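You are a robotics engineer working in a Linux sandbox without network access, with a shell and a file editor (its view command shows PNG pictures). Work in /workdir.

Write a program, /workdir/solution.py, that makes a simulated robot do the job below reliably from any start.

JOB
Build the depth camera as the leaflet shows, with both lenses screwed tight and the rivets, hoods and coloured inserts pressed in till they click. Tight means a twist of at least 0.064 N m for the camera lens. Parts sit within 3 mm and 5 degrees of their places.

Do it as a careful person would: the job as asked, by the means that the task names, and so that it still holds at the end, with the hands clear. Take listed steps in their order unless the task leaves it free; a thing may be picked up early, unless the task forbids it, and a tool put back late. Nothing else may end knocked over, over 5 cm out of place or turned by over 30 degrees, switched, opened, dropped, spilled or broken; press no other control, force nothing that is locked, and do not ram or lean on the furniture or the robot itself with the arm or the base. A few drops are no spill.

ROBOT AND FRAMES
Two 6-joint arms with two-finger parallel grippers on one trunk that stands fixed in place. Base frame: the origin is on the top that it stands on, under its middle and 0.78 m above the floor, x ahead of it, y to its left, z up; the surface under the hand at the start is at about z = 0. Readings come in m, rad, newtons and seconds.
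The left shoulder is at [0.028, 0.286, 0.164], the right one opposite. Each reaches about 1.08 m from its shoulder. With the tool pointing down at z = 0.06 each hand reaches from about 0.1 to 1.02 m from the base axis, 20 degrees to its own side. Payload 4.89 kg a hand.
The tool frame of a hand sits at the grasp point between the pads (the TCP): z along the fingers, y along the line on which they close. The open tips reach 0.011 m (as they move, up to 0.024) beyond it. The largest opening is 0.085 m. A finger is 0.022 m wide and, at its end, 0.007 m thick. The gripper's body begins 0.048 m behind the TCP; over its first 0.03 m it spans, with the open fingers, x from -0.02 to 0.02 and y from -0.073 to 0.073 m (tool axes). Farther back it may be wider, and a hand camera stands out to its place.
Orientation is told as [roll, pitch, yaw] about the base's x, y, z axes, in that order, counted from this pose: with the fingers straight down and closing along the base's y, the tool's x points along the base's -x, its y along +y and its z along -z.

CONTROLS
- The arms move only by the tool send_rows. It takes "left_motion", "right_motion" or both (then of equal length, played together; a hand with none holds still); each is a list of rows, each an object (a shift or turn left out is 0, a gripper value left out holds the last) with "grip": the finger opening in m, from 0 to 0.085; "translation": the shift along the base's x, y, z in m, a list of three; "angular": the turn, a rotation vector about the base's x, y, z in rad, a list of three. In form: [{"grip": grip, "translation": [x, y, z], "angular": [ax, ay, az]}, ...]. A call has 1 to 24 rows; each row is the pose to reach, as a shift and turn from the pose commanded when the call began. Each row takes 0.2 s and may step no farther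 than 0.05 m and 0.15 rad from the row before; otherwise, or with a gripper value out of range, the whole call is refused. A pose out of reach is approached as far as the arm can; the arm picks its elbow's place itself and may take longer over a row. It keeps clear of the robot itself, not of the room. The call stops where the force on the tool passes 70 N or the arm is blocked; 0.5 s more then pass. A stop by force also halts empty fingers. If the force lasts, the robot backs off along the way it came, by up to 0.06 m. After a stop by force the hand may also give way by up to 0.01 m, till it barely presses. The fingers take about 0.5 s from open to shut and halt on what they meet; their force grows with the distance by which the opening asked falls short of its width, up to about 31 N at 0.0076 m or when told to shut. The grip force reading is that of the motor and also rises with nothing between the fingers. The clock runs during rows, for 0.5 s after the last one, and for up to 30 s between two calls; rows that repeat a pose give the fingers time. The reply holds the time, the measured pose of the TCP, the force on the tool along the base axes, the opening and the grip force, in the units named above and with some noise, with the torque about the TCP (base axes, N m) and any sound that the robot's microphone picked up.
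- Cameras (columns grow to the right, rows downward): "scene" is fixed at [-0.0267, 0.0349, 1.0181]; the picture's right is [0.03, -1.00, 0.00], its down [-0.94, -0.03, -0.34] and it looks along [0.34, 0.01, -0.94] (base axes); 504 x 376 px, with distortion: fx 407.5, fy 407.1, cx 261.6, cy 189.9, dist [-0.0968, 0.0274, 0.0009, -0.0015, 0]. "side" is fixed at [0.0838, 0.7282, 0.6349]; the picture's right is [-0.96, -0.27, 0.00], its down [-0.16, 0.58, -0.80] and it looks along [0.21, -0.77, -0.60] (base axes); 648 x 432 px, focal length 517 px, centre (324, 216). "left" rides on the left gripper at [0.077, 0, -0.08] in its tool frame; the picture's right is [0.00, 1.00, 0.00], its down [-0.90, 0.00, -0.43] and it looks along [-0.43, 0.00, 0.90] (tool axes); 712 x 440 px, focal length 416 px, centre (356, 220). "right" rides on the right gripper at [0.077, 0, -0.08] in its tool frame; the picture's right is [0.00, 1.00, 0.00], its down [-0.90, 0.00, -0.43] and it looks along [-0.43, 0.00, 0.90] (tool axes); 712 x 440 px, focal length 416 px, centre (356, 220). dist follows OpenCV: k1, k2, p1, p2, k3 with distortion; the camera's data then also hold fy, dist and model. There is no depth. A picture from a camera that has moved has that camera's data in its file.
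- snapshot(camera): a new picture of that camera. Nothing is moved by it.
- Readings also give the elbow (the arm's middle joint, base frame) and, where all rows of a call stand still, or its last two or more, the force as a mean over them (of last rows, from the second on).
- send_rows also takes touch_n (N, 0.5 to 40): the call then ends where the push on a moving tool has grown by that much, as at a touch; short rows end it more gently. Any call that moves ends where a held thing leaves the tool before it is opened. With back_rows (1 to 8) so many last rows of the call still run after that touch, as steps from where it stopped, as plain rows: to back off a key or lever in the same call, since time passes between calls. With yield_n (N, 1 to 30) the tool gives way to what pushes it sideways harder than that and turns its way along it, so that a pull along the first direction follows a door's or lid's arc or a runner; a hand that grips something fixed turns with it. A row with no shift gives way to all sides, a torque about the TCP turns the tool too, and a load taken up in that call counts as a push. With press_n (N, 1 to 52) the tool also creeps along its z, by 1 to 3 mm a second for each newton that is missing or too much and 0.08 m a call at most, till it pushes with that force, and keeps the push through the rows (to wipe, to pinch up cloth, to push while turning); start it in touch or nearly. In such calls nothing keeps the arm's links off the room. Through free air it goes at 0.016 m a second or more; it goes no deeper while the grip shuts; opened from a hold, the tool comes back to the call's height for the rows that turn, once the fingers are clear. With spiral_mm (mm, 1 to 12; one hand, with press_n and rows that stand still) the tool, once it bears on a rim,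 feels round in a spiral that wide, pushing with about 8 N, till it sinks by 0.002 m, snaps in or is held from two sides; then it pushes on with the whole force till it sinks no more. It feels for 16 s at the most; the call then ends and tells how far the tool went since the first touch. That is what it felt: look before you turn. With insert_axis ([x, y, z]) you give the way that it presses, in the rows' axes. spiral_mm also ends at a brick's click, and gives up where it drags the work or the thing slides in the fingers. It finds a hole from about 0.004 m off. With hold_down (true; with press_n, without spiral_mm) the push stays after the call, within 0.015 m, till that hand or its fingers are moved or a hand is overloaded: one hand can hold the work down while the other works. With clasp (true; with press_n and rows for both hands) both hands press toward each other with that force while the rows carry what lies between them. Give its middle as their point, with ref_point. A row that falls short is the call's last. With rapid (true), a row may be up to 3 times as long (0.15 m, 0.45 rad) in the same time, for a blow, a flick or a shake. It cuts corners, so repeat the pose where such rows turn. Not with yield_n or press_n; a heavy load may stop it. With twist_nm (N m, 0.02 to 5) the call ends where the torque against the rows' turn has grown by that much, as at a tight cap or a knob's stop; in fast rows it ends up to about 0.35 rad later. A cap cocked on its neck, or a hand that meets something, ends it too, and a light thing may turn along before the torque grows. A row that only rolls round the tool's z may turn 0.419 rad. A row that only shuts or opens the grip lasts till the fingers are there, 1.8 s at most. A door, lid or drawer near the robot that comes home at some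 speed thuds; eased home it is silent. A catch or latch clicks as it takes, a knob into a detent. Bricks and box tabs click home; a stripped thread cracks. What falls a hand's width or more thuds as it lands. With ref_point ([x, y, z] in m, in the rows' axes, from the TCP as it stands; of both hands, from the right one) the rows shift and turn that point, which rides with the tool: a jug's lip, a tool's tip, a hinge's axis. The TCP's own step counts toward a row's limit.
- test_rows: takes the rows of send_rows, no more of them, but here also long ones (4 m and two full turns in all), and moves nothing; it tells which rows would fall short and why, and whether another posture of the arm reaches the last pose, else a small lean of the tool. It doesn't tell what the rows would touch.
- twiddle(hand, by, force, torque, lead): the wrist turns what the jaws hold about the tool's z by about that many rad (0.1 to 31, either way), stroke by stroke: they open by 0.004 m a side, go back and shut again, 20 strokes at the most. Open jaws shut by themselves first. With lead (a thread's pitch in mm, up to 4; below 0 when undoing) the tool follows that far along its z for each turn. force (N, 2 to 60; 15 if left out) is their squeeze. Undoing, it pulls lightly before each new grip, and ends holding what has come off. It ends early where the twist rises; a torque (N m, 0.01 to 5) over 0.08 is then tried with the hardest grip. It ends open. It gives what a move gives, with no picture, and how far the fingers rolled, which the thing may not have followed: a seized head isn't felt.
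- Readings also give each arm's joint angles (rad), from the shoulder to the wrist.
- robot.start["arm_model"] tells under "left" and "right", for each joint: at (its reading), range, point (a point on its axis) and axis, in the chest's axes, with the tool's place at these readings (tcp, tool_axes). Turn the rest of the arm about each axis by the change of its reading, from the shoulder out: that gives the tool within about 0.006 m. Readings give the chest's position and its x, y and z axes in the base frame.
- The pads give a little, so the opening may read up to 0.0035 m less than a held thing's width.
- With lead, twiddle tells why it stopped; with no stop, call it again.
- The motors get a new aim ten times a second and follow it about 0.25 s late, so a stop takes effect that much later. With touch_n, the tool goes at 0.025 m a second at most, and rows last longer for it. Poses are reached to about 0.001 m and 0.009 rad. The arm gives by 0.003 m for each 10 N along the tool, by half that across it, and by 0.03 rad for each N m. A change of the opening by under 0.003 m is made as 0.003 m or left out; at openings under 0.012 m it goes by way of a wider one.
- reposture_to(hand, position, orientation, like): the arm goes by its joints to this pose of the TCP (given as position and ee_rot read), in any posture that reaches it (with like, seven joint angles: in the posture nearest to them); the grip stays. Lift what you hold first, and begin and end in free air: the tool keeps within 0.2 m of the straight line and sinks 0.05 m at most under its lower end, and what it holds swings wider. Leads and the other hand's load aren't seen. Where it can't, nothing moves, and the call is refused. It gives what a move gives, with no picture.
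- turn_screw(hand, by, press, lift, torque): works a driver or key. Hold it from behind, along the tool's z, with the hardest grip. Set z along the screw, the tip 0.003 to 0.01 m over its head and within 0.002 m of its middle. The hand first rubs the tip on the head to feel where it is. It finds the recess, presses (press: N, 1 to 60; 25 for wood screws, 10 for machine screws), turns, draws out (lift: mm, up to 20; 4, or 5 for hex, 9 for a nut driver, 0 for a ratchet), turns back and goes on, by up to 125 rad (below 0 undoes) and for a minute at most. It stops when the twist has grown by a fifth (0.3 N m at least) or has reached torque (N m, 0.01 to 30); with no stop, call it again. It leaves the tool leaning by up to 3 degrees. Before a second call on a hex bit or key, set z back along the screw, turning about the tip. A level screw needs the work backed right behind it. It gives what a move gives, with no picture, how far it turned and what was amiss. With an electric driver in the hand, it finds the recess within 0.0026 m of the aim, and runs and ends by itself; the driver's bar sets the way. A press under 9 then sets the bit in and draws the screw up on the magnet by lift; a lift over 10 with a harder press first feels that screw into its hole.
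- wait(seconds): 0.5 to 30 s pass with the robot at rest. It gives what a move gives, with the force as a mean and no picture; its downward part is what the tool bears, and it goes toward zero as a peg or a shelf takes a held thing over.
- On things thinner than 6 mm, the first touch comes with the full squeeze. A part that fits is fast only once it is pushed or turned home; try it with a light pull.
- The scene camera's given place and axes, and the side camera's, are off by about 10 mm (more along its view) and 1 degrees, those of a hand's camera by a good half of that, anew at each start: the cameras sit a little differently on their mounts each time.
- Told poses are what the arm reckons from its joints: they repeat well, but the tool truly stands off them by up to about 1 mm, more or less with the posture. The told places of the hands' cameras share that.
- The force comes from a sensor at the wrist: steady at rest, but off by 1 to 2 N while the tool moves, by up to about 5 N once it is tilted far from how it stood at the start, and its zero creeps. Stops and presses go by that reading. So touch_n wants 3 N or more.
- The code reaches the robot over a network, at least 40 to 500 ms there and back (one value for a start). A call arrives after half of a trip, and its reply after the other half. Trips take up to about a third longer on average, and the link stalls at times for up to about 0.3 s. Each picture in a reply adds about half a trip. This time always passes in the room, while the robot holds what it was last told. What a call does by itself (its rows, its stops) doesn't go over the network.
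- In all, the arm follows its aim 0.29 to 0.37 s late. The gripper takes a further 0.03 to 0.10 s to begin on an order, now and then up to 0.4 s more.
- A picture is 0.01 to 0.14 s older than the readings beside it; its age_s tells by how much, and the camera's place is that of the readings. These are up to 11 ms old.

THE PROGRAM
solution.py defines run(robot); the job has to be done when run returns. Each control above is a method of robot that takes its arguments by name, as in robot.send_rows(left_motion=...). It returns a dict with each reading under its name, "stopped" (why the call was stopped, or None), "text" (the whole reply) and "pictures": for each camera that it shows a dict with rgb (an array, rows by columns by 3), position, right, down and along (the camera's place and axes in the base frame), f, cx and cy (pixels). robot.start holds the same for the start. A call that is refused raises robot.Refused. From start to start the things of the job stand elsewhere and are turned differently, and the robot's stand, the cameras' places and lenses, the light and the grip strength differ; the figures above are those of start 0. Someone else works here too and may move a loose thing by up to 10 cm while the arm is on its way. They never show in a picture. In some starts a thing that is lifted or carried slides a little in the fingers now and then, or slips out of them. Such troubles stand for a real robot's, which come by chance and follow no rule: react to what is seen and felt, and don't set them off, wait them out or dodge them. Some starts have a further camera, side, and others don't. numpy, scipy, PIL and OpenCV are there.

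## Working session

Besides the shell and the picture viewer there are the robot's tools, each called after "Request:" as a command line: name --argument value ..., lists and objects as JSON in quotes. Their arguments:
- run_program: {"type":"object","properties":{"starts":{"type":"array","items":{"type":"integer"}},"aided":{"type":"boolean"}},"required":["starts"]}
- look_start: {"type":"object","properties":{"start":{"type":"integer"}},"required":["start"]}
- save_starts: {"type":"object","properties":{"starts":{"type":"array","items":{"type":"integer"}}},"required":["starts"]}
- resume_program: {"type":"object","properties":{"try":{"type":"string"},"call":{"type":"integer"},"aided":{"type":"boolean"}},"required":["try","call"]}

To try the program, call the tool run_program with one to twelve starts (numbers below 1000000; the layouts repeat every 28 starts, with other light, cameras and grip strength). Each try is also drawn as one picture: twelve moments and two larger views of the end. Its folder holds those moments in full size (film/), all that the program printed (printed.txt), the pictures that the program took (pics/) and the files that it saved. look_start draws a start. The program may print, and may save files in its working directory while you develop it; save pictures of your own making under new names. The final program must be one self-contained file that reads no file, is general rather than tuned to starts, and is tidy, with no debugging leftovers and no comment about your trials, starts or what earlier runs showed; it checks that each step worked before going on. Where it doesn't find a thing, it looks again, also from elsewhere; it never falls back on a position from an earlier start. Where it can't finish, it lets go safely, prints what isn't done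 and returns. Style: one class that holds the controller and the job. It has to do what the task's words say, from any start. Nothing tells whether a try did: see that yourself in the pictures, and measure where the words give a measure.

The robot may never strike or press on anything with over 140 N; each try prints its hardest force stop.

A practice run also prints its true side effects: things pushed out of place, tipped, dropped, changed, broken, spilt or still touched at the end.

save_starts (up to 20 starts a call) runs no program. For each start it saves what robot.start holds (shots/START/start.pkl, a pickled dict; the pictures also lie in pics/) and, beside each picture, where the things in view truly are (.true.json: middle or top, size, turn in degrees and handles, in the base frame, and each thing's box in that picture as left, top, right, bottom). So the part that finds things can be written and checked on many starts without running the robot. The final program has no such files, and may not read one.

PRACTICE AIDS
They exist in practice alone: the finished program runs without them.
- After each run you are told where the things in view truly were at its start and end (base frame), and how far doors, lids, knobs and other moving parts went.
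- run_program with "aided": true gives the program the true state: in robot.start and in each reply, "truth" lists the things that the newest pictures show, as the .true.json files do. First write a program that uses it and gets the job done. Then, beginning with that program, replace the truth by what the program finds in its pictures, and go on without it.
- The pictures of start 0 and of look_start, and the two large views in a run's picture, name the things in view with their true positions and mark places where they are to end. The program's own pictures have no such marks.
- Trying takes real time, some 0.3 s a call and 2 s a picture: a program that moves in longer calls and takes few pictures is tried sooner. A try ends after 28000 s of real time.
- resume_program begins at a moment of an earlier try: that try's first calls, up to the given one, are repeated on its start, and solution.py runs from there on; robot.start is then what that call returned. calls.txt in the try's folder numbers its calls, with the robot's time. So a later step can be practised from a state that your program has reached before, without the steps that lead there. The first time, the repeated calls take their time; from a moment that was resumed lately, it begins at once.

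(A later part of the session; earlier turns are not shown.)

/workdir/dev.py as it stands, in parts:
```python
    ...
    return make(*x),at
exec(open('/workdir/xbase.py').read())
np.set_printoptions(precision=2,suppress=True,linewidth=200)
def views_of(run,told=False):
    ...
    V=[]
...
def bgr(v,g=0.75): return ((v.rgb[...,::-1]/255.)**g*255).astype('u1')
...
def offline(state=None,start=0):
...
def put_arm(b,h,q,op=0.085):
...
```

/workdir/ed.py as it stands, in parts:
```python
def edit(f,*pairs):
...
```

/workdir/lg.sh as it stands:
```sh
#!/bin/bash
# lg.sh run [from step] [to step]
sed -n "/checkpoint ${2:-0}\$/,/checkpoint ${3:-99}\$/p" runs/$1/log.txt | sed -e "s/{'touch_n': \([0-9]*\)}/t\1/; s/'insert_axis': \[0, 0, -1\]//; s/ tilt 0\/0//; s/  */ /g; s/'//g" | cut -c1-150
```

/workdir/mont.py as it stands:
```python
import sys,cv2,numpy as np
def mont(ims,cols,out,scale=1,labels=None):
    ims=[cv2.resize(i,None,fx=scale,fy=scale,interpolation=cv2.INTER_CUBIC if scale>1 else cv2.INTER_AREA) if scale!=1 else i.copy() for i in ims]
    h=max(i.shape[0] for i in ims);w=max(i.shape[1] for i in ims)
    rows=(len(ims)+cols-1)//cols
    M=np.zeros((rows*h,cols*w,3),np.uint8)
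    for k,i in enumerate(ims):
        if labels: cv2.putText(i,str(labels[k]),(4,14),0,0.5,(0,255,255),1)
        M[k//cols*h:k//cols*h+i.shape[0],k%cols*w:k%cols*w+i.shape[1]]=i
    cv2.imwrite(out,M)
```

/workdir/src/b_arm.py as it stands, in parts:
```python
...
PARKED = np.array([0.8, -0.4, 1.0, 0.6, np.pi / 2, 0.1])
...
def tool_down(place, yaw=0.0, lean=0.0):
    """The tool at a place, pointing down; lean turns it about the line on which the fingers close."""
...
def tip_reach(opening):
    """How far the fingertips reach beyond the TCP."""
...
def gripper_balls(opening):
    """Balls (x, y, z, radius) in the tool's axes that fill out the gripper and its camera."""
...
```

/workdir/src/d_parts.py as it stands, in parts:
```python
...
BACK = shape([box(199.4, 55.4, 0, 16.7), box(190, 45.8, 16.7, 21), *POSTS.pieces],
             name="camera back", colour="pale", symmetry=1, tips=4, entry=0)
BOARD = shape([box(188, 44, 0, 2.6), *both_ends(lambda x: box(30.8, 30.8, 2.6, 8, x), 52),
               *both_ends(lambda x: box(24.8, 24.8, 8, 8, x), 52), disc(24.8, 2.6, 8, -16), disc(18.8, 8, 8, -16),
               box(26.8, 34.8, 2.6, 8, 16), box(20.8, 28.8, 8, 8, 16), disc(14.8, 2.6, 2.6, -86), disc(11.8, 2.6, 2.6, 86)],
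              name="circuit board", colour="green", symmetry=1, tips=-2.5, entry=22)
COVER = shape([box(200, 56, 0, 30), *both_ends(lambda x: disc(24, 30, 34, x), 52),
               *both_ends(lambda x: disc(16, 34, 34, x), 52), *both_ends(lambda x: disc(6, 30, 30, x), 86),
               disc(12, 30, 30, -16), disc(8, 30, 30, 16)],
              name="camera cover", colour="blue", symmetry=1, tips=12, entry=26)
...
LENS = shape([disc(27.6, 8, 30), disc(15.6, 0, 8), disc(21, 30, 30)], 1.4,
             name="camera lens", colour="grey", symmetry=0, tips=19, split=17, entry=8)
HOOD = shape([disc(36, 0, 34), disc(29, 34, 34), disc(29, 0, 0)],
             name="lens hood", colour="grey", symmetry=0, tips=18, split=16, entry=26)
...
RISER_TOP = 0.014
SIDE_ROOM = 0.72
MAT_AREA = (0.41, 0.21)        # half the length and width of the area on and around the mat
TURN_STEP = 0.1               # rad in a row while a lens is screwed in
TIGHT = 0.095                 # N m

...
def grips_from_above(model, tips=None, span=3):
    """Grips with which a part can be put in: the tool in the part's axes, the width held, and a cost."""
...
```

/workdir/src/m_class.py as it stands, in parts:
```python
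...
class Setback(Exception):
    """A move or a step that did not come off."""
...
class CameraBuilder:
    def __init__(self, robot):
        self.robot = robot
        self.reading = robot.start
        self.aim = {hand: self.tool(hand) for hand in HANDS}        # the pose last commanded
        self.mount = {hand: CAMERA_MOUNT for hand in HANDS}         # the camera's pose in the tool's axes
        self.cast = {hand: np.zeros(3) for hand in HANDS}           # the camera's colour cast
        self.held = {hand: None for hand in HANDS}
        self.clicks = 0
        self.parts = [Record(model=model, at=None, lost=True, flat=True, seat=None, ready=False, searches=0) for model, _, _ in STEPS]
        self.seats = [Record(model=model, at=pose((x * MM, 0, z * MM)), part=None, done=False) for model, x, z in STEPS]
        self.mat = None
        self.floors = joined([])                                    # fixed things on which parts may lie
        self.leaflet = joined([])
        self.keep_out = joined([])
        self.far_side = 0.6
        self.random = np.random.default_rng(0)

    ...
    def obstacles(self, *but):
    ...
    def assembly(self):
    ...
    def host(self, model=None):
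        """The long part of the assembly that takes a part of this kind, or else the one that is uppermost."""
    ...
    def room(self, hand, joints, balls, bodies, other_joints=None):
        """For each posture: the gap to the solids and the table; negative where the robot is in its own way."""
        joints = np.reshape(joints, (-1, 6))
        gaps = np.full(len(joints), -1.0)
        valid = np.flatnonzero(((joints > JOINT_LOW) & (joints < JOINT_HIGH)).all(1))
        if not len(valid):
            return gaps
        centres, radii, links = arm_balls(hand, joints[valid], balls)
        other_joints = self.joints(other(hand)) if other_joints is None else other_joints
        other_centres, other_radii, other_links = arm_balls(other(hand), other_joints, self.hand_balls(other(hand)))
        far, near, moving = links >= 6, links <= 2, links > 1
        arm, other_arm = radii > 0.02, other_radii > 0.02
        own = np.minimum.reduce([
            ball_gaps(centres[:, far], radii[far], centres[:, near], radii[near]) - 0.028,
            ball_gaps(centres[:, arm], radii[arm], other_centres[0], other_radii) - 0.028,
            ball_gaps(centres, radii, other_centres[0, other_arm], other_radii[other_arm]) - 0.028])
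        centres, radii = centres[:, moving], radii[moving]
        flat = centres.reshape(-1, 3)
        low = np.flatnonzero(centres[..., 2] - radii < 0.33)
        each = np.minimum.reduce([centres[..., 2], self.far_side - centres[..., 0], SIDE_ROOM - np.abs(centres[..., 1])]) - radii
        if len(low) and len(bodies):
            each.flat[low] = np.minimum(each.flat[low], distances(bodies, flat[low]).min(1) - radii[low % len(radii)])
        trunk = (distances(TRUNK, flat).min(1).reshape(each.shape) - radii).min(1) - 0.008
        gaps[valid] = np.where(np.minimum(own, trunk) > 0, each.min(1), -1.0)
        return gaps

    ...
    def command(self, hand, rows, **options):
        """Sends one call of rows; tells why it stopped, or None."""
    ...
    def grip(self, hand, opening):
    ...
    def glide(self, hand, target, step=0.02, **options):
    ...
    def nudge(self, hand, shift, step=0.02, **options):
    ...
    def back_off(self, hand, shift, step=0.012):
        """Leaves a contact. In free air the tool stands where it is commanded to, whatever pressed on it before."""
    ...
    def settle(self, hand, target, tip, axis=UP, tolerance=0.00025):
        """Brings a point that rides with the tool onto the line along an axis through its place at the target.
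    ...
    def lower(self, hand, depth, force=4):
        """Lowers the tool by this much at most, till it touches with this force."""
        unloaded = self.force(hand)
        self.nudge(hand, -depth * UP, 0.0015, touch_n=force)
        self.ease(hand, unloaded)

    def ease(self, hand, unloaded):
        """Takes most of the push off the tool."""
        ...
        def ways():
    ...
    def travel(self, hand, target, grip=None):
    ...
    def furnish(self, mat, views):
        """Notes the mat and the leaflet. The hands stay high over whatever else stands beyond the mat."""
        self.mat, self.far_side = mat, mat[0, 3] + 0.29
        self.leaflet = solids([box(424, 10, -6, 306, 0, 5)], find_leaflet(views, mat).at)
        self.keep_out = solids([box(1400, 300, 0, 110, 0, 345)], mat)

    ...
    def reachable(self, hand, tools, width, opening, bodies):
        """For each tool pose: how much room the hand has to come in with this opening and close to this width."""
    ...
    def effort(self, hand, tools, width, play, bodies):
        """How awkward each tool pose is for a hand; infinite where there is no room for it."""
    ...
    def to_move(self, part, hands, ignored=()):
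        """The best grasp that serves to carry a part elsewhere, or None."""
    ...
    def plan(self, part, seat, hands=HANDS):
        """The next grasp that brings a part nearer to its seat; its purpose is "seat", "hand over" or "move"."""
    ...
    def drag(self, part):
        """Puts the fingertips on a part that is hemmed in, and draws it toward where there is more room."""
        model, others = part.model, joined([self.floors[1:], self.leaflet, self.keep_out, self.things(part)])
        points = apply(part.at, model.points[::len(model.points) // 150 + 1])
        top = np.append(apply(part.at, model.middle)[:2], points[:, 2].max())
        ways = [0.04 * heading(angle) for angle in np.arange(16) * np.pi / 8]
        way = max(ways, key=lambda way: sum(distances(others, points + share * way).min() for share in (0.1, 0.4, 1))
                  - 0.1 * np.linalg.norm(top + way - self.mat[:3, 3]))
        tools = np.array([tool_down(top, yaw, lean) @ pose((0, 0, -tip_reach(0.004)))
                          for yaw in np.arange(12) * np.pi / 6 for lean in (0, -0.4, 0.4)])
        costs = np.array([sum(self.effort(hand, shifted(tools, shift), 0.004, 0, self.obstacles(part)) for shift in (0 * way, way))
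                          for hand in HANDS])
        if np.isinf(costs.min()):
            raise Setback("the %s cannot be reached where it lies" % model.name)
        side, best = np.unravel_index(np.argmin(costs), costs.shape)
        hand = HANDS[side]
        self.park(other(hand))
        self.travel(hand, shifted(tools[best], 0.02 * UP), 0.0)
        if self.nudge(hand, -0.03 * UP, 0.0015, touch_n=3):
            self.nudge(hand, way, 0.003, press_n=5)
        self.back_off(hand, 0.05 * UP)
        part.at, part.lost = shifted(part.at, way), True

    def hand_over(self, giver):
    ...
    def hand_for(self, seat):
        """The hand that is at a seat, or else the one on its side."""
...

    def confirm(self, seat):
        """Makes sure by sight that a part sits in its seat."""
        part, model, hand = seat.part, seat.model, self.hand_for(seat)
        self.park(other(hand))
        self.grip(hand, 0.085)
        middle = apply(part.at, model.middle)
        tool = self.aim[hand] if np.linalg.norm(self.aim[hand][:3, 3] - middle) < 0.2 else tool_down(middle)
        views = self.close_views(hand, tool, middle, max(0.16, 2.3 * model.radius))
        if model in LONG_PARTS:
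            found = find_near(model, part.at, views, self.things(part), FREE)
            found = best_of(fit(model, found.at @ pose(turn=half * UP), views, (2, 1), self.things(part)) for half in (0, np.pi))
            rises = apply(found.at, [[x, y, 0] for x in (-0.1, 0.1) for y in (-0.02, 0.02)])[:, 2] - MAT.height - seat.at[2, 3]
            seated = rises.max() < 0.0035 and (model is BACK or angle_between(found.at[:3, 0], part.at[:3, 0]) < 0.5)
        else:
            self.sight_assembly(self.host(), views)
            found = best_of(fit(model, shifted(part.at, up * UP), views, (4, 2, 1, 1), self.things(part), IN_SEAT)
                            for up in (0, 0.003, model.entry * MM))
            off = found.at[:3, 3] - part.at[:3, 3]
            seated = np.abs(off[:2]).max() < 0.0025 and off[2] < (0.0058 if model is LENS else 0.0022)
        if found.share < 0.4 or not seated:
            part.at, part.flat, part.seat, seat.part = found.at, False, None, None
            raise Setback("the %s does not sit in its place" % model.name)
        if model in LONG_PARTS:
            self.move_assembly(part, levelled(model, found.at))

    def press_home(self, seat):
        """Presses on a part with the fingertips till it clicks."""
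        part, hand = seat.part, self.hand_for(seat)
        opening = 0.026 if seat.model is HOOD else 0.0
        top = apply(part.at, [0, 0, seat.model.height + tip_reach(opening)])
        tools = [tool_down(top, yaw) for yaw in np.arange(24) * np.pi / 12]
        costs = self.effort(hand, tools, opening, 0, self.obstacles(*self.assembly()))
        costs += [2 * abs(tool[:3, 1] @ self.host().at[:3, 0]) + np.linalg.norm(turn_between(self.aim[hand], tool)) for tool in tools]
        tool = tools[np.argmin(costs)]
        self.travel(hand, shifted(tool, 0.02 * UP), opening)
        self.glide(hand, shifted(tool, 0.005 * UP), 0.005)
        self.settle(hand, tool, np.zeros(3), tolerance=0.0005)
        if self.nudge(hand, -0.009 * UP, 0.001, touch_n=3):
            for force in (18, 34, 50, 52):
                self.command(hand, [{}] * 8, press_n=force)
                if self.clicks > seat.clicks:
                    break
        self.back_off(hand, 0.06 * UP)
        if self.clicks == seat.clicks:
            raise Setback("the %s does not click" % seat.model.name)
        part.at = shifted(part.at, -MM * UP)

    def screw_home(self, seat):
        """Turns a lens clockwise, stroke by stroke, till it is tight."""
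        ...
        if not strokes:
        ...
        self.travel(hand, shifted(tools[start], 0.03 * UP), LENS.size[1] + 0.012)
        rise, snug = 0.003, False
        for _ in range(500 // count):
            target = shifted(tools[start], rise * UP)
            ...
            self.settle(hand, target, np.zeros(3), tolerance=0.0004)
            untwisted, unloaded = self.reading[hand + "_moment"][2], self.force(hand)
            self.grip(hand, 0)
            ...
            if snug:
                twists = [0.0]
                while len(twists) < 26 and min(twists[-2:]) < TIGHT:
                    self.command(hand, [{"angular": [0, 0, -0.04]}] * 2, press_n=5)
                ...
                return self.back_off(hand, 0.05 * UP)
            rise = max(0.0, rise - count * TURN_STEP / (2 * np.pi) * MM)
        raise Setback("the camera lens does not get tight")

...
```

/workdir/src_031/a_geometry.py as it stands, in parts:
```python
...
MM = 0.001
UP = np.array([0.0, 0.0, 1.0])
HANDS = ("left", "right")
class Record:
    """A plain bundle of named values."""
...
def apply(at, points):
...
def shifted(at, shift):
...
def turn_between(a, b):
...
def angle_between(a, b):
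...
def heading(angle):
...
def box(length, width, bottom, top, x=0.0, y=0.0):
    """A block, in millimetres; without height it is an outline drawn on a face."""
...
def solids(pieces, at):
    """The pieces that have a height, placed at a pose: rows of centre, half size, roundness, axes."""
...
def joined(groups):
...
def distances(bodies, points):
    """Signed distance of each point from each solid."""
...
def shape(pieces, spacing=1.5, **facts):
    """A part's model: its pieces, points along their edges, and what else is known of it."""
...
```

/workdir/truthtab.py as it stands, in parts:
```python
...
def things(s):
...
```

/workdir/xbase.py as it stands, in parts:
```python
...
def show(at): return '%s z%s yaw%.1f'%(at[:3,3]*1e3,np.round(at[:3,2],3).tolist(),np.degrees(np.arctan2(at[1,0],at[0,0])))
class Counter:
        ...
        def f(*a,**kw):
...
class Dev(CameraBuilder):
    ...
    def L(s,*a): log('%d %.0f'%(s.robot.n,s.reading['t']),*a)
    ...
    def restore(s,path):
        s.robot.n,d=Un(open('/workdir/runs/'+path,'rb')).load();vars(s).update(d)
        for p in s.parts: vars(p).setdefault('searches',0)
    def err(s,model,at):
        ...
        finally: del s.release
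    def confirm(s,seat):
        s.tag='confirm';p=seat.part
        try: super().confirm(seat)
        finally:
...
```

```bash
cd /workdir; ./lg.sh 035_start0 6 | head -40; for s in 5 6 9 11 13; do echo $s; ./lg.sh 035_start$s 11 13 | grep -E "Mz|screwed" | grep -v "t4" | awk '{ if ($0 ~ /screwed/) printf("|\n"); else { for(i=1;i<=NF;i++) if ($i=="Mz") printf("%s%s ", ($0 ~ /twist_nm/ ? ($0 ~ /torque grew/ ? "S":"s"):""), $(i+1)) } }'; done
```

```text
288 521 == checkpoint 6
288 521 drag camera cover [ 473.3 -187.4 4.5] z[0.174, -0.003, 0.985] yaw88.1
291 537 cmd r t3 [ 476.5 -187.7 60.6] F [0.7 0. 0.7] Mz 0.01 20 ; 
292 541 cmd r {press_n: 5} [ 491.9 -150.7 57.9] F [-0.3 -1.7 4.3] Mz 0.02 
293 543 dragged [ 488.6 -150.5 4.5] z[0.174, -0.003, 0.985] yaw88.1
293 543 look for camera cover
305 570 found [ 490.9 -150.8 3.3] z[0.113, 0.0, 0.994] yaw88.4 err[-0.1 0.2 -0.8] tilt 7/7 lost [status lens]
305 570 drag camera cover [ 490.9 -150.8 3.3] z[0.113, 0.0, 0.994] yaw88.4
307 584 cmd r t3 [ 493.7 -150.3 57.8] F [ 0.7 -0.3 0.6] Mz 0.02 21 ; 
308 588 cmd r {press_n: 5} [ 478.8 -187.2 58.9] F [1.8 2.1 4.9] Mz -0.01 
309 590 dragged [ 475.6 -187.8 3.3] z[0.113, 0.0, 0.994] yaw88.4
309 590 look for camera cover
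331 637 found [ 479.7 -187.4 4.9] z[0.148, -0.001, 0.989] yaw88.5 err[ 0.3 -0.4 -0.3] tilt 9/9 lost []
331 637 drag camera cover [ 479.7 -187.4 4.9] z[0.148, -0.001, 0.989] yaw88.5
334 656 cmd r t3 [ 482.6 -187.2 59.3] F [0.7 0.1 0.8] Mz 0.02 21 ; 
335 660 cmd r {press_n: 5} [ 483.1 -148.4 58.8] F [ 0.7 -2.8 5.2] Mz 0.02 
336 662 dragged [ 479.7 -147.4 4.9] z[0.148, -0.001, 0.989] yaw88.5
336 662 look for camera cover
369 735 found [ 482.8 -148.5 3.3] z[0.135, -0.005, 0.991] yaw88.4 err[ 0.1 -0.6 -0.9] tilt 8/8 lost []
369 735 drag camera cover [ 482.8 -148.5 3.3] z[0.135, -0.005, 0.991] yaw88.4
371 750 cmd r t3 [ 484.8 -148.6 58.9] F [0.5 0.1 0.8] Mz 0.01 19 ; 
372 753 cmd r {press_n: 5} [ 485.6 -187.2 58.7] F [-0.5 2.6 6.8] Mz -0.01 
373 755 dragged [ 482.8 -188.5 3.3] z[0.135, -0.005, 0.991] yaw88.4
373 755 look for camera cover
385 784 found [ 483.4 -187.7 3.9] z[0.135, 0.002, 0.991] yaw88.6 err[ 0.7 -0.7 -0.3] tilt 8/8 lost []
385 784 drag camera cover [ 483.4 -187.7 3.9] z[0.135, 0.002, 0.991] yaw88.6
388 798 cmd r t3 [ 486.3 -187.5 58.9] F [ 0.4 -0.1 0.5] Mz 0.01 20 ; 
389 802 cmd r {press_n: 5} [ 471.6 -151.8 58.8] F [ 2.1 -2.2 4.6] Mz -0.01 
390 804 dragged [ 468.1 -150.7 3.9] z[0.135, 0.002, 0.991] yaw88.6
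390 804 look for camera cover
412 848 found [ 474.3 -152.4 4.9] z[0.179, 0.001, 0.984] yaw89.2 err[ 0.4 -0.4 -0.4] tilt 10/11 lost []
412 848 drag camera cover [ 474.3 -152.4 4.9] z[0.179, 0.001, 0.984] yaw89.2
414 862 cmd r t3 [ 477.7 -151.9 60.5] F [0.3 0.3 0.3] Mz 0.0 19 ; 
415 866 cmd r {press_n: 5} [ 492.6 -188.3 58. ] F [-0.1 2.3 4.7] Mz -0.01 
416 868 dragged [ 489.6 -189.3 4.9] z[0.179, 0.001, 0.984] yaw89.2
416 868 look for camera cover
450 940 found [ 491. -189.1 2.8] z[0.116, 0.003, 0.993] yaw89.9 err[-0.1 -1.1 -0.3] tilt 7/7 lost []
450 940 drag camera cover [ 491. -189.1 2.8] z[0.116, 0.003, 0.993] yaw89.9
452 951 cmd r t3 [ 493.4 -188.7 57.8] F [1. 0.1 0.6] Mz 0.02 20 ; 
453 955 cmd r {press_n: 5} [ 478.7 -152.4 58.9] F [ 1.2 -2.9 6.9] Mz 0.01 
5
s0.01 s0.0 s0.01 s0.0 s0.0 s0.01 s0.01 s0.02 S-0.07 0.07 0.08 0.1 0.1 |
s0.01 s0.01 s0.01 s0.01 s0.0 s-0.01 s0.0 s0.01 S-0.05 0.04 0.04 0.06 0.06 0.08 0.09 |
6
s0.05 s0.05 s0.03 s0.03 s0.03 s0.04 s0.03 S0.01 0.02 0.04 0.05 0.05 0.05 0.04 0.06 0.05 0.03 0.04 0.05 0.03 0.03 0.05 0.03 0.05 0.05 0.04 0.03 0.05 0.05 0.05 0.04 0.05 0.03 S-0.02 0.08 0.1 0.11 0.11 0.11 0.14 0.14 |
S0.02 0.05 0.06 0.02 0.06 0.07 0.04 0.03 0.06 0.03 0.04 0.05 0.03 0.04 0.04 0.05 0.06 0.05 0.04 0.05 0.05 0.04 0.06 0.06 0.04 0.04 s0.05 S0.02 0.04 0.05 0.04 0.04 0.05 0.05 0.05 0.05 0.05 0.04 0.05 0.05 0.05 0.06 0.06 0.05 0.05 0.05 0.05 0.05 0.06 0.05 0.05 0.07 0.05 s0.05 S0.04 0.05 0.04 0.06 0.04 0.05 0.04 0.03 0.04 0.06 0.05 0.06 0.05 0.04 0.05 0.06 0.06 0.04 0.05 0.08 0.06 0.05 0.04 0.05 0.05 0.05 s0.05 s0.05 s0.06 S-0.02 0.1 0.1 0.12 0.12 0.13 0.13 0.17 0.16 |
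9
s0.0 s-0.03 s-0.01 s0.0 S-0.02 0.01 0.02 0.01 0.02 -0.04 0.01 0.01 -0.02 0.01 -0.01 0.01 0.02 0.0 -0.01 -0.01 0.02 -0.01 -0.01 0.01 -0.01 0.02 -0.01 0.01 0.0 -0.01 S-0.02 0.01 -0.01 -0.02 0.0 -0.01 0.0 -0.01 0.0 0.0 0.0 0.0 -0.01 -0.01 0.02 -0.01 -0.01 -0.03 0.01 0.01 0.0 0.0 0.0 0.01 0.0 0.0 S-0.03 -0.01 0.0 -0.01 0.0 0.02 0.02 -0.02 -0.01 0.0 0.0 0.01 0.0 0.0 0.01 -0.01 0.02 0.0 -0.01 -0.01 0.0 0.01 0.02 0.01 0.01 0.01 S-0.02 -0.01 0.01 0.01 0.0 0.0 -0.02 0.0 0.01 -0.01 0.01 0.01 -0.01 0.01 0.02 -0.01 0.01 -0.01 0.01 0.01 0.01 -0.01 0.0 0.01 0.0 -0.01 s0.01 S-0.06 0.06 0.07 0.06 0.1 0.1 |
S0.02 0.05 0.06 0.03 0.05 0.05 0.03 0.06 0.06 0.06 0.05 0.04 0.03 0.04 0.02 0.05 0.05 0.04 0.05 0.03 0.04 0.05 0.04 0.06 0.05 0.05 s0.04 s0.06 s0.03 s0.08 S0.05 0.04 0.05 0.06 0.05 0.08 0.05 0.06 0.05 0.02 0.05 0.05 0.05 0.06 0.06 0.05 0.03 0.04 0.05 0.06 0.06 0.04 0.04 0.04 0.05 0.03 s0.08 s0.05 S-0.02 0.1 0.09 0.13 0.14 0.14 |
11
s0.02 s0.02 s0.0 S-0.03 0.02 0.02 0.01 0.0 0.01 0.01 0.01 0.01 0.01 0.0 0.02 0.02 0.03 0.02 0.0 0.01 0.02 0.01 0.01 0.01 0.02 0.0 0.02 0.02 0.01 s0.01 S-0.02 0.01 0.03 0.0 0.0 -0.01 0.01 0.01 0.02 0.0 0.01 0.01 0.01 0.0 0.0 0.01 0.0 0.01 0.02 0.02 0.01 -0.01 0.02 0.0 0.0 0.02 S-0.02 0.01 0.03 0.01 0.0 0.0 0.0 0.01 0.0 0.01 -0.02 0.01 0.01 0.01 0.01 0.01 -0.01 0.02 0.02 0.0 -0.01 0.01 0.01 0.01 0.01 0.02 s0.02 s0.0 S-0.06 0.05 0.07 0.09 0.1 0.11 |
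s0.03 s0.02 s0.01 s0.02 s0.0 S-0.02 0.02 0.03 0.02 0.0 0.01 0.01 0.0 0.01 0.01 0.02 0.01 0.01 0.02 0.01 0.01 0.01 0.02 0.01 -0.01 0.01 0.02 0.01 0.0 0.0 0.02 S-0.02 -0.01 0.0 0.01 0.01 0.01 0.0 0.0 0.0 0.01 0.0 0.0 0.01 0.01 0.01 -0.01 0.01 0.01 0.0 0.02 0.01 0.01 0.01 0.0 0.01 0.0 s0.01 S-0.08 0.08 0.08 0.09 0.1 |
13
s0.01 s-0.01 s-0.01 S-0.03 -0.01 -0.02 -0.01 -0.02 -0.02 0.0 -0.01 -0.01 0.01 0.0 0.0 0.0 -0.02 -0.01 -0.02 -0.01 0.0 -0.01 0.0 0.0 -0.01 -0.01 0.0 -0.01 -0.01 s-0.01 S0.0 -0.02 -0.01 0.0 0.0 -0.01 -0.01 0.0 -0.01 -0.01 -0.01 -0.01 0.01 0.0 0.01 -0.01 0.0 -0.01 -0.01 0.0 0.0 0.01 -0.01 0.01 0.0 0.0 s0.0 s0.0 S-0.06 0.03 0.04 0.04 0.05 0.07 0.07 |
s0.0 S-0.02 0.0 -0.01 0.0 -0.01 -0.02 0.0 -0.01 -0.01 -0.01 -0.02 -0.01 -0.02 -0.02 -0.03 -0.01 0.01 -0.02 -0.02 -0.02 0.0 0.0 0.0 0.0 -0.02 -0.01 s-0.01 s-0.01 s-0.01 s0.01 s-0.02 s-0.03 S-0.08 0.03 0.05 0.05 0.08 0.06 |
```

View /workdir/runs/035_start0/film.png

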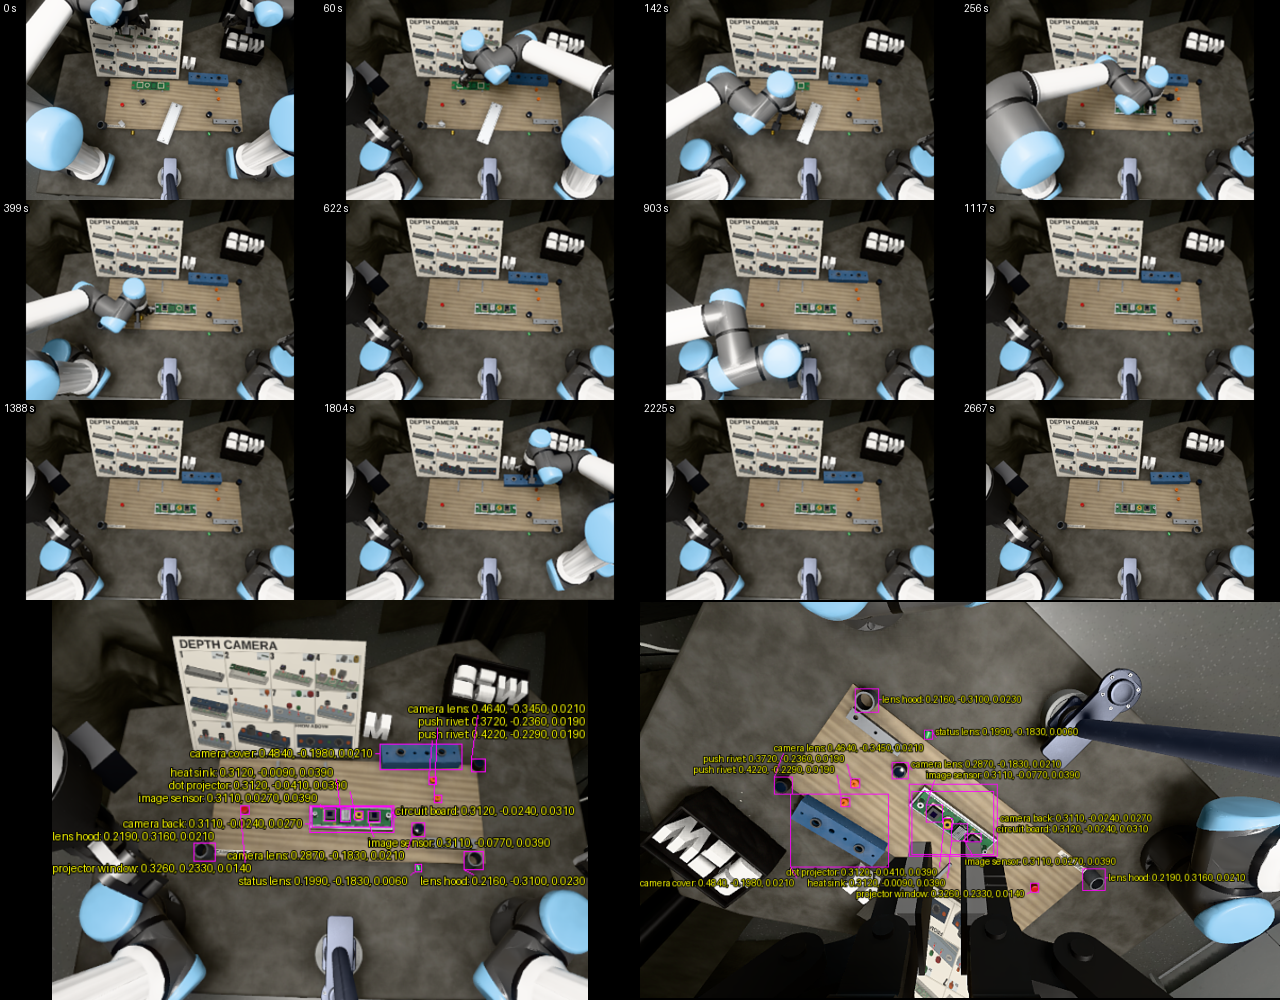

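```bash
cd /workdir && grep -nE "70 N|force stop|passed|blocked" runs/035_start0/log.txt | cut -c1-250 | head; grep -n -B4 -A3 -E "F \[[^]]*[2-9][0-9]\.[0-9]" runs/035_start0/log.txt | cut -c1-220 | head -20; ./lg.sh 035_start13 1 3; python - <<'E'
from truthtab import things
for s in (0,1,11,16,20):
    T=things(s);b=[t for t in T if t['name']=='circuit board'][0]['centre']
    print(s,b,[(t['name'][-8:],[round(t['centre'][k]-b[k],3) for k in (0,1)],t['size'],t['yaw'],t['foot_top_z']) for t in T if 'letter' in t['name'] or 'cover' in t['name']])
E
```

```text
230:988 2338      cmd l {} [440.3 591.1 309.4] F [-3.7 -1.6  0.3] Mz 0.27  7  the force on the tool passed its limit at 70 N (the readings are from after the stop);  
75 184 == checkpoint 1
83 202 inspect l circuit board flat share 0.84 moved [-1.4 0.2 -0.1] err[-0.7 -0.2 -0.1]
83 202 take seat l cost 0.5 lean 0.00 open 44/58
92 219 host back 2 shares [0.68, 0.7, 0.55] moved [-1.2 0.2 -0.1] err[-0.6 0.1 1.2]
92 219 hold [-0.4 -0.1 0. ] dip -0.0 after err[-0.2 0.1 0.4]
98 232 cmd l t4 [280.3 -54.6 55.5] F [-0.1 -0.3 -0.2] Mz -0.01 15 ; 
99 234 cmd l t8 [280.3 -54.7 50.8] F [ 0.3 -0.2 2.1] Mz 0.0 7 ; 
99 234 release at [-0.6 0.1 4. ] F [ 0.3 -0.2 2.1]
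108 245 confirm share 0.81/0.59 [280. -42.6 32.4] z[0.004, -0.051, 0.999] yaw-89.6 err[-1. 0.2 0.4] tilt 3/3
108 245 !! SETBACK 1 the circuit board does not sit in its place
118 265 inspect r circuit board TILTED share 0.85 moved [ 1.2 -0.4 -0.1] err[ 0.2 -0.2 0.3] tilt 3/3
118 265 take seat r cost 2.7 lean 0.05 open 44/58
127 281 host back 2 shares [0.69, 0.65, 0.77] moved [ 1.7 -0.3 -0.3] err[ 1.1 -0.2 0.9]
127 281 hold [ 0.3 -0.1 0.3] dip 0.1 after err[ 0.6 -0. -0.1]
134 294 cmd r t4 [282.5 -43.2 66.4] F [-0.3 -0.3 0.4] Mz -0.02 8 ; 
135 296 cmd r t8 [282.6 -43.3 61.6] F [ 0.4 -1.3 1. ] Mz -0.02 8 ; 
136 298 cmd r t11 [282.7 -43.1 61.5] F [ 0.4 -0.5 1.1] Mz -0.02 5 ; 
137 302 cmd r {press_n: 9, spiral_mm: 4, } [282.4 -43.5 51.1] F [-0.5 0.4 4.6] Mz -0.04 3 it sank and bears again, or is held from two sides; 
139 306 !! SETBACK 1 the circuit board does not go in
143 311 host back 2 shares [0.7, 0.64, 0.73] moved [-0.1 -0.2 -0.3] err[ 1. -0.4 0.6]
143 311 hold [-0.3 0. -0.6] dip 4.2 after err[ 0.8 -0.1 -0.1] tilt 4/4
149 324 cmd r t4 [282.1 -41.6 55.6] F [0.5 0. 0. ] Mz 0.01 15 ; 
150 325 cmd r t8 [282.1 -42. 55.6] F [0.5 0.1 0.4] Mz -0.03 4 ; 
151 327 cmd r t11 [282.2 -41.8 55.5] F [-1. 0.1 6.3] Mz -0.02 5 ; 
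153 333 cmd r {press_n: 9, spiral_mm: 5, } [281.1 -41.7 48.9] F [ 0.6 -0.3 1.8] Mz 0.0 3 it sank and bears again, or is held from two sides; 
153 333 release at [-0.7 -0.8 3. ] F [ 0.6 -0.3 1.8]
162 344 confirm share 0.83/0.62 [281.2 -42.8 27.2] z[-0.0, 0.0, 1.0] yaw-90.0 err[ 0.2 -0.8 0.2]
162 344 == checkpoint 2
170 361 inspect l image sensor flat share 0.13 moved [0. 0. 0.] err[-10.2 86.1 0. ]
170 361 !! SETBACK 2 the image sensor is not where it was
172 366 look for image sensor
185 398 found [238.3 139.4 5.6] z[-0.0, -0.0, 1.0] yaw13.2 err[-0.7 -0.6 -0.1] lost []
193 423 inspect l image sensor flat share 0.78 moved [-0.3 0.2 1.1] err[-1. -0.4 0.9]
193 423 take seat l cost -0.6 lean 0.00 open 24/38
204 444 host board 3 shares [0.83, 0.88] moved [-0.9 0.5 0.2] err[-0.7 -0.2 0.5]
204 444 hold [-0. 0. -0.2] dip 0.0 after err[-0.6 -0.4 0.9]
208 452 cmd l t4 [280. 10.9 62.3] F [ 1.2 -0.4 0.6] Mz -0.01 9 ; 
208 452 release at [-0.5 -0.1 0.5] F [ 1.2 -0.4 0.6]
217 462 host board 3 shares [0.81, 0.86] moved [ 0. 0.1 -0.4] err[-0.7 -0.2 0.1]
217 462 confirm share 0.72 [-0.2 -0. 0.2] err[ 0.1 -0.2 0.4]
217 462 == checkpoint 3
0 [0.432, 0.102, 0.018] [('ra cover', [0.044, -0.289], [0.2, 0.056, 0.034], 88.0, [0.0, 0.045]), ('letter r', [0.209, -0.406], [0.057, 0.04, 0.06], -101.0, [0.042, 0.102])]
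1 [0.382, 0.002, 0.018] [('ra cover', [0.002, -0.212], [0.2, 0.056, 0.034], 91.0, [0.006, 0.04]), ('letter r', [0.209, -0.406], [0.057, 0.04, 0.06], -101.0, [0.042, 0.102])]
11 [0.328, 0.135, 0.018] [('ra cover', [-0.002, -0.245], [0.2, 0.056, 0.034], -90.0, [0.006, 0.04]), ('letter m', [0.133, -0.173], [0.063, 0.04, 0.06], -98.0, [0.0, 0.06])]
16 [0.382, 0.152, 0.018] [('ra cover', [0.042, -0.273], [0.2, 0.056, 0.034], 102.0, [0.0, 0.046])]
20 [0.382, 0.052, 0.018] [('ra cover', [0.045, -0.341], [0.2, 0.056, 0.034], -86.0, [0.0, 0.045]), ('letter r', [0.209, -0.406], [0.057, 0.04, 0.06], -101.0, [0.042, 0.102])]
```

```bash
cd /workdir && sed -n 226,233p runs/035_start0/log.txt | cut -c1-200; cat > t.py <<'E'
exec(open('dev.py').read())
V=[v for v in views_of('035_start0') if 980<v.n<1000]
for v in V: print(v.n,v.hand,show(v.tool))
ims=[cv2.resize(bgr(v,0.55),None,fx=.8,fy=.8) for v in V if v.hand=='left'][:4]
for s in (0,1):
    im=cv2.imread(f'shots/{s}/pics/'+[f for f in os.listdir(f'shots/{s}/pics') if f.endswith('scene.png')][0]);im=((im/255.)**0.5*255).astype('u1');ims.append(cv2.resize(im,ims[0].shape[1::-1]))
while len(ims)%3: ims.append(0*ims[0])
cv2.imwrite('view/a.png',np.vstack([np.hstack(ims[k:k+3]) for k in range(0,len(ims),3)]))
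E
python t.py
```

```text
978 2311      cmd r {'touch_n': 3} [ 477.5 -198.8   60.3] F [ 0.2 -0.4  0.2] Mz 0.01  20  ;  
979 2314      cmd r {'press_n': 5} [ 477.8 -159.8   58.9] F [ 0.3 -2.9  4.9] Mz 0.03  
980 2316   dragged [ 474.7 -159.4    5.2] z[0.164, -0.003, 0.986] yaw91.3
980 2316   look for camera cover
988 2338      cmd l {} [440.3 591.1 309.4] F [-3.7 -1.6  0.3] Mz 0.27  7  the force on the tool passed its limit at 70 N (the readings are from after the stop);  
1012 2384   found [ 480.2 -159.7    4.2] z[0.128, 0.001, 0.992] yaw93.0 err[ 0.4 -0.6 -0.9] tilt 7/8 lost []
1012 2384   drag camera cover [ 480.2 -159.7    4.2] z[0.128, 0.001, 0.992] yaw93.0
1014 2398      cmd r {'touch_n': 3} [ 482.5 -159.7   59.1] F [0.8 0.  0.1] Mz 0.02  20  ;  
983 left [ 371.2 -140.6  335.8] z[-0.055, 0.157, -0.986] yaw102.1
985 left [338.  378.9 328.9] z[-0.036, 0.018, -0.999] yaw130.0
987 left [321.6 583.4 335.3] z[-0.025, 0.098, -0.995] yaw91.0
989 left [440.3 591.1 309.4] z[-0.021, 0.044, -0.999] yaw63.7
991 left [175.6 209.4 273.1] z[0.082, -0.027, -0.996] yaw165.3
993 left [ 95.6  32.7 294.2] z[-0.003, -0.004, -1.0] yaw-161.5
995 left [239.4 271.5 274.2] z[-0.026, 0.017, -1.0] yaw-33.1
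999 right [ 262.8 -281.3  345.8] z[-0.277, -0.039, -0.96] yaw-171.6
```

View /workdir/view/a.png

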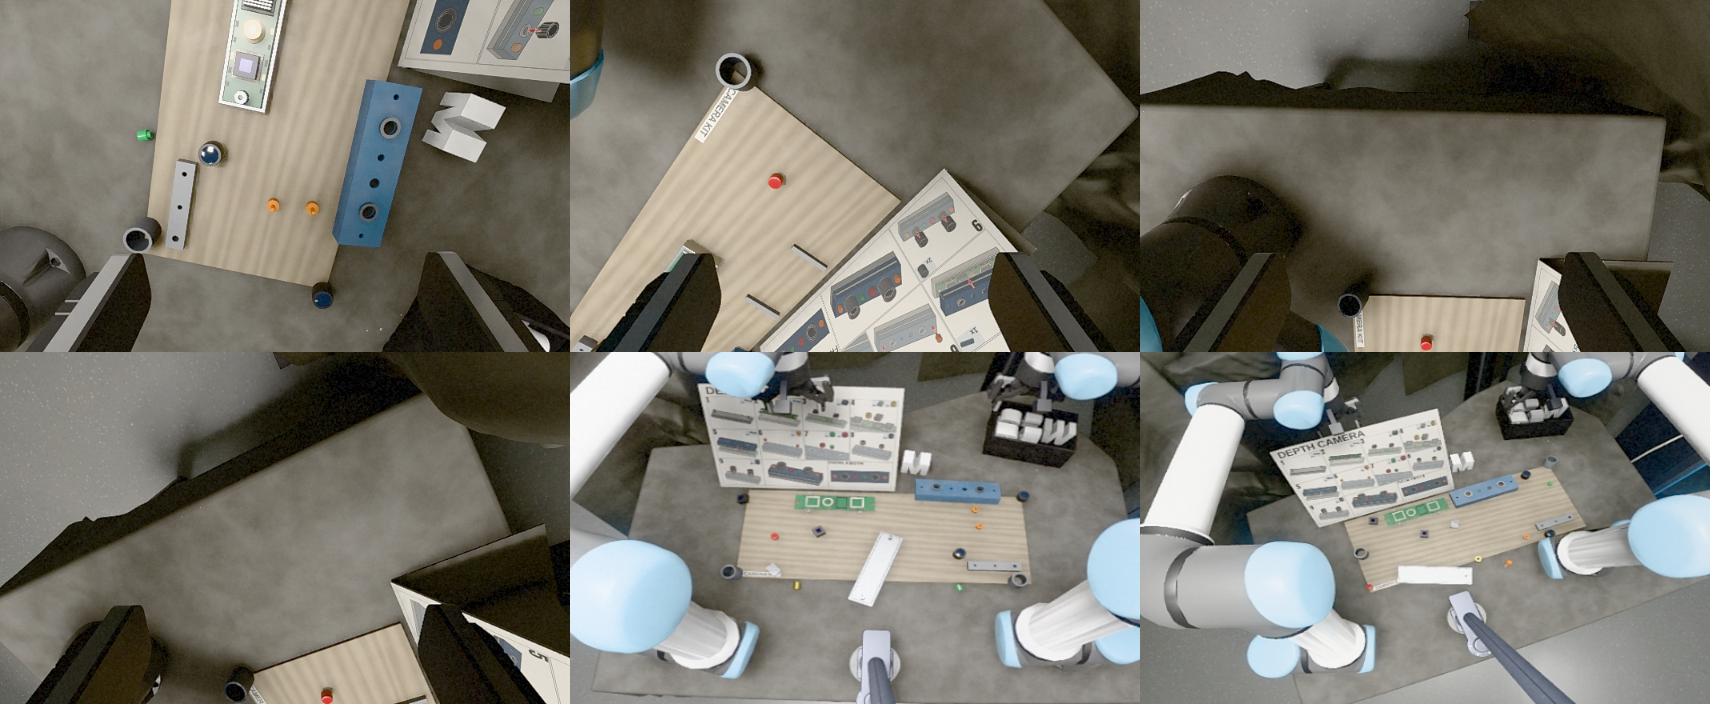

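```bash
cd /workdir && cat > t.py <<'E'
from ed import edit
edit('src/d_parts.py',
("SIDE_ROOM = 0.72\n","SIDE_ROOM = 0.72              # to either side of the robot\nTABLE_ROOM = np.array([0.29, 0.58])     # beyond the mat's middle and to either side of it\n"),
("TIGHT = 0.095 ","TIGHT = 0.115 "))
edit('src/m_class.py',
("        self.far_side = 0.6\n","        self.middle = np.array([0.31, 0.0])                         # of the mat\n"),
("""        each = np.minimum.reduce([centres[..., 2], self.far_side - centres[..., 0], SIDE_ROOM - np.abs(centres[..., 1])]) - radii
""","""        ahead, aside = np.moveaxis(centres[..., :2] - self.middle, 2, 0)
        each = np.minimum.reduce([centres[..., 2], SIDE_ROOM - np.abs(centres[..., 1]), TABLE_ROOM[0] - ahead,
                                  np.maximum(TABLE_ROOM[1] - np.abs(aside), -ahead)]) - radii
"""),
("        self.mat, self.far_side = mat, mat[0, 3] + 0.29\n","        self.mat, self.middle = mat, mat[:2, 3]\n"),
("solids([box(1400, 300, 0, 110, 0, 345)], mat)","solids([box(1400, 300, 0, 66, 0, 345), box(1400, 300, 0, 110, 0, 378)], mat)"),
("        ways = [0.04 * heading(angle)","        tools = np.array([tool_down(top, yaw, lean)",'''        ways = [far * heading(angle) for far in (0.02, 0.04) for angle in np.arange(16) * np.pi / 8]
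        ways.sort(key=lambda way: 0.1 * np.linalg.norm(top + way - self.mat[:3, 3]) + 0.002 * self.random.random()
                  - sum(min(0.015, distances(others, points + share * way).min()) for share in (0.2, 0.6, 1)))
        way = next((way for way in ways[:16] if self.to_move(Record(model=model, at=shifted(part.at, way)), HANDS, [part])), ways[0])
'''),
("        part.at, part.lost = shifted(part.at, way), True\n","        part.at, part.lost, part.searches = shifted(part.at, way), True, 0\n"),
("    def confirm(self, seat):","    def confirm(self, seat, taps=2):"),
('''        """Makes sure by sight that a part sits in its seat."""''','''        """Makes sure by sight that a part sits in its seat; a long part that hangs at one end is pressed down there."""'''),
("""            seated = rises.max() < 0.0035 and (model is BACK or angle_between(found.at[:3, 0], part.at[:3, 0]) < 0.5)
""","""            in_line = angle_between(found.at[:3, 0], part.at[:3, 0]) < 0.1 and np.abs(found.at - part.at)[:2, 3].max() < 0.003
            seated = rises.max() < 0.0035 and (model is BACK or angle_between(found.at[:3, 0], part.at[:3, 0]) < 0.5)
            if in_line and taps and found.share > 0.5 and 0.0035 <= rises.max() < 0.018:
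                end = 0.066 if rises[2:].max() > rises[:2].max() else -0.066
                self.press_on(hand, apply(found.at, [end, 0, model.pieces[model is BOARD][[2, 5]].sum()]), 0.0, [6], self.clicks)
                return self.confirm(seat, taps - 1)
"""),
("    def press_home(self, seat):","    def screw_home(self, seat):",'''    def press_on(self, hand, point, opening, forces, clicks):
        """Presses on a point of the assembly with the fingertips, harder each time, till more than so many clicks are heard."""
        tools = [tool_down(point + tip_reach(opening) * UP, yaw) for yaw in np.arange(24) * np.pi / 12]
        costs = self.effort(hand, tools, opening, 0, self.obstacles(*self.assembly()))
        costs += [2 * abs(tool[:3, 1] @ self.host().at[:3, 0]) + np.linalg.norm(turn_between(self.aim[hand], tool)) for tool in tools]
        tool = tools[np.argmin(costs)]
        self.travel(hand, shifted(tool, 0.025 * UP), opening)
        self.glide(hand, shifted(tool, 0.005 * UP), 0.005)
        self.settle(hand, tool, np.zeros(3), tolerance=0.0005)
        if self.nudge(hand, -0.009 * UP, 0.001, touch_n=3):
            for force in forces:
                self.command(hand, [{}] * 8, press_n=force)
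                if self.clicks > clicks:
                    break
        self.back_off(hand, 0.06 * UP)

    def press_home(self, seat):
        """Presses a part in till it clicks."""
        part, model = seat.part, seat.model
        self.press_on(self.hand_for(seat), apply(part.at, model.height * UP), 0.026 if model is HOOD else 0.0, (18, 34, 50, 52), seat.clicks)
        if self.clicks == seat.clicks:
            raise Setback("the %s does not click" % model.name)
        part.at = shifted(part.at, -MM * UP)

    def twist(self, hand, readings=1):
        """The torque about the vertical, as the mean of the last reading and of further ones at rest."""
        moments = [self.reading[hand + "_moment"][2]]
        for _ in range(readings - 1):
            self.reading = self.robot.wait(seconds=0.5)
            moments.append(self.reading[hand + "_moment"][2])
        return np.mean(moments)

'''),
("""untwisted, unloaded = self.reading[hand + "_moment"][2], self.force(hand)""","""untwisted, unloaded = self.twist(hand, 4 if snug else 1), self.force(hand)"""),
("                twists = [0.0]\n","            self.ease(hand, unloaded)\n            self.grip(hand, LENS",'''                twists = []
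                while snug and not tight and len(twists) < 25:
                    self.command(hand, [{"angular": [0, 0, -0.04]}] * 2, press_n=5)
                    twists.append(self.twist(hand) - untwisted)
                    tight = len(twists) > 1 and min(twists[-2:]) > TIGHT
                    snug = len(twists) < 4 or np.mean(twists[-4:]) > 0.045
            else:
                rows = [{"angular": [0, 0, -TURN_STEP * min(k + 1, count)]} for k in range(count + 1)]
                snug = self.command(hand, rows, press_n=5, twist_nm=0.055) or self.twist(hand) - untwisted > 0.06
'''),
("        rise, snug = 0.003, False\n","        rise, snug, tight = 0.003, False, False\n"),
("            rise = max(0.0, rise - count * TURN_STEP / (2 * np.pi) * MM)\n","            rise = max(0.0, rise - np.linalg.norm(turn_between(target, self.tool(hand))) / (2 * np.pi) * MM)\n"),
("range(500 // count)","range(700 // count)"))
edit('xbase.py',("    def confirm(s,seat):","    def twist(s,h,n=1):\n        t=super().twist(h,n)\n        if n>1: s.L('   untwisted Mz u%.3f'%t)\n        return t\n    def confirm(s,seat,*a):"),("super().confirm(seat)","super().confirm(seat,*a)"),
("        for p in s.parts: vars(p)","        s.middle=s.mat[:2,3]\n        for p in s.parts: vars(p)"))
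E
python t.py; grep -n far_side src/*.py; cat > t.py <<'E'
exec(open('dev.py').read())
b=offline('035_start0/state_6.pkl',0)
for h in HANDS: put_arm(b,h,PARKED)
def desc(g): return g and '%s %s cost %.1f lean %.2f'%(g.purpose,g.hand,g.cost,np.arccos(-g.tool[2,2]))
p=b.parts[6];print(desc(b.plan(p,b.seats[6])))
class Stop(Exception): pass
def tr(h,t,g=None): print(h,show(t))
b.travel=tr;b.park=lambda *a:None;b.nudge=lambda h,w,*a,**k:print('nudge',w*1e3) or 1;b.back_off=lambda *a:None
a=p.at;t=time.time();b.drag(p);print(time.time()-t);p.at=a;p.lost=False
b.keep_out=solids([box(1400, 300, 0, 66, 0, 345), box(1400, 300, 0, 110, 0, 378)], b.mat)
print(desc(b.plan(p,b.seats[6])))
for mid in ((0.238,0.015),(0.291,-0.118),(0.291,0.082),(0.238,-0.118)):
    b.middle=np.array(mid);print([b.room(h,[[s,*PARKED[1:]] for s in (0.8,.1,-.15,.3)],gripper_balls(.085),joined([]),PARKED) for h in HANDS])
E
python t.py
```

```text
None
right [ 476.29 -187.49   84.51] z[0.0, 0.0, -1.0] yaw180.0
nudge [ -0.  -0. -30.]
nudge [ 7.65 18.48  0.  ]
2.734278917312622
None
[array([0.11, 0.11, 0.11, 0.11]), array([0.11, 0.1 , 0.08, 0.11])]
[array([0.11, 0.11, 0.08, 0.11]), array([0.11, 0.11, 0.11, 0.11])]
[array([0.11, 0.11, 0.11, 0.11]), array([0.11, 0.11, 0.11, 0.11])]
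[array([0.09, 0.08, 0.07, 0.08]), array([0.11, 0.11, 0.11, 0.11])]
```

```bash
cd /workdir && cat > t.py <<'E'
exec(open('dev.py').read())
b=offline('035_start0/state_6.pkl',0)
for h in HANDS: put_arm(b,h,PARKED)
b.keep_out=solids([box(1400, 300, 0, 66, 0, 345), box(1400, 300, 0, 110, 0, 378)], b.mat)
part=b.parts[6];print(show(part.at),show(b.mat))
G=grips_from_above(COVER)
for h in HANDS:
    tools=np.array([part.at@g.tool for g in G])
    for name,bb in (('none',joined([])),('floors',b.floors),('leaflet',b.leaflet),('keep0',b.keep_out[:1]),('keep1',b.keep_out[1:]),('things',b.things(part))):
        g=b.reachable(h,tools,0.056,0.062,bb);print(h,name,(g>0.0008).sum(),g.max())
g=[g for g in G if g.cost==0][0];T=part.at@g.tool;B=gripper_balls(0.062);P=apply(T,B[:,:3]);print(np.c_[P,B[:,3]][np.argsort(-(P[:,0]+B[:,3]))[:6]]*1e3)
E
python t.py
```

```text
[ 473.33 -187.43    4.54] z[0.174, -0.003, 0.985] yaw88.1 [341.69 -18.28  -0.57] z[-0.0, -0.0, 1.0] yaw-90.1
left none 70 0.010365040902988752
left floors 70 0.010365040902988752
left leaflet 70 0.010365040902988752
left keep0 0 -0.004786674413463546
left keep1 58 0.004592144657171324
left things 70 0.010341665864652783
right none 70 0.010365040902998324
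right floors 70 0.010365040902998324
right leaflet 70 0.010365040902998324
right keep0 0 -0.004786674413509287
right keep1 58 0.0045921446571256935
right things 70 0.010341665864607962
[[ 545.68 -189.64   88.11   18.  ]
 [ 545.05 -189.57  107.52   18.  ]
 [ 529.16 -189.15   62.09   17.  ]
 [ 513.39 -188.53  104.99   27.  ]
 [ 498.35 -187.93  146.23   40.  ]
 [ 498.   -145.92  136.29   27.  ]]
```

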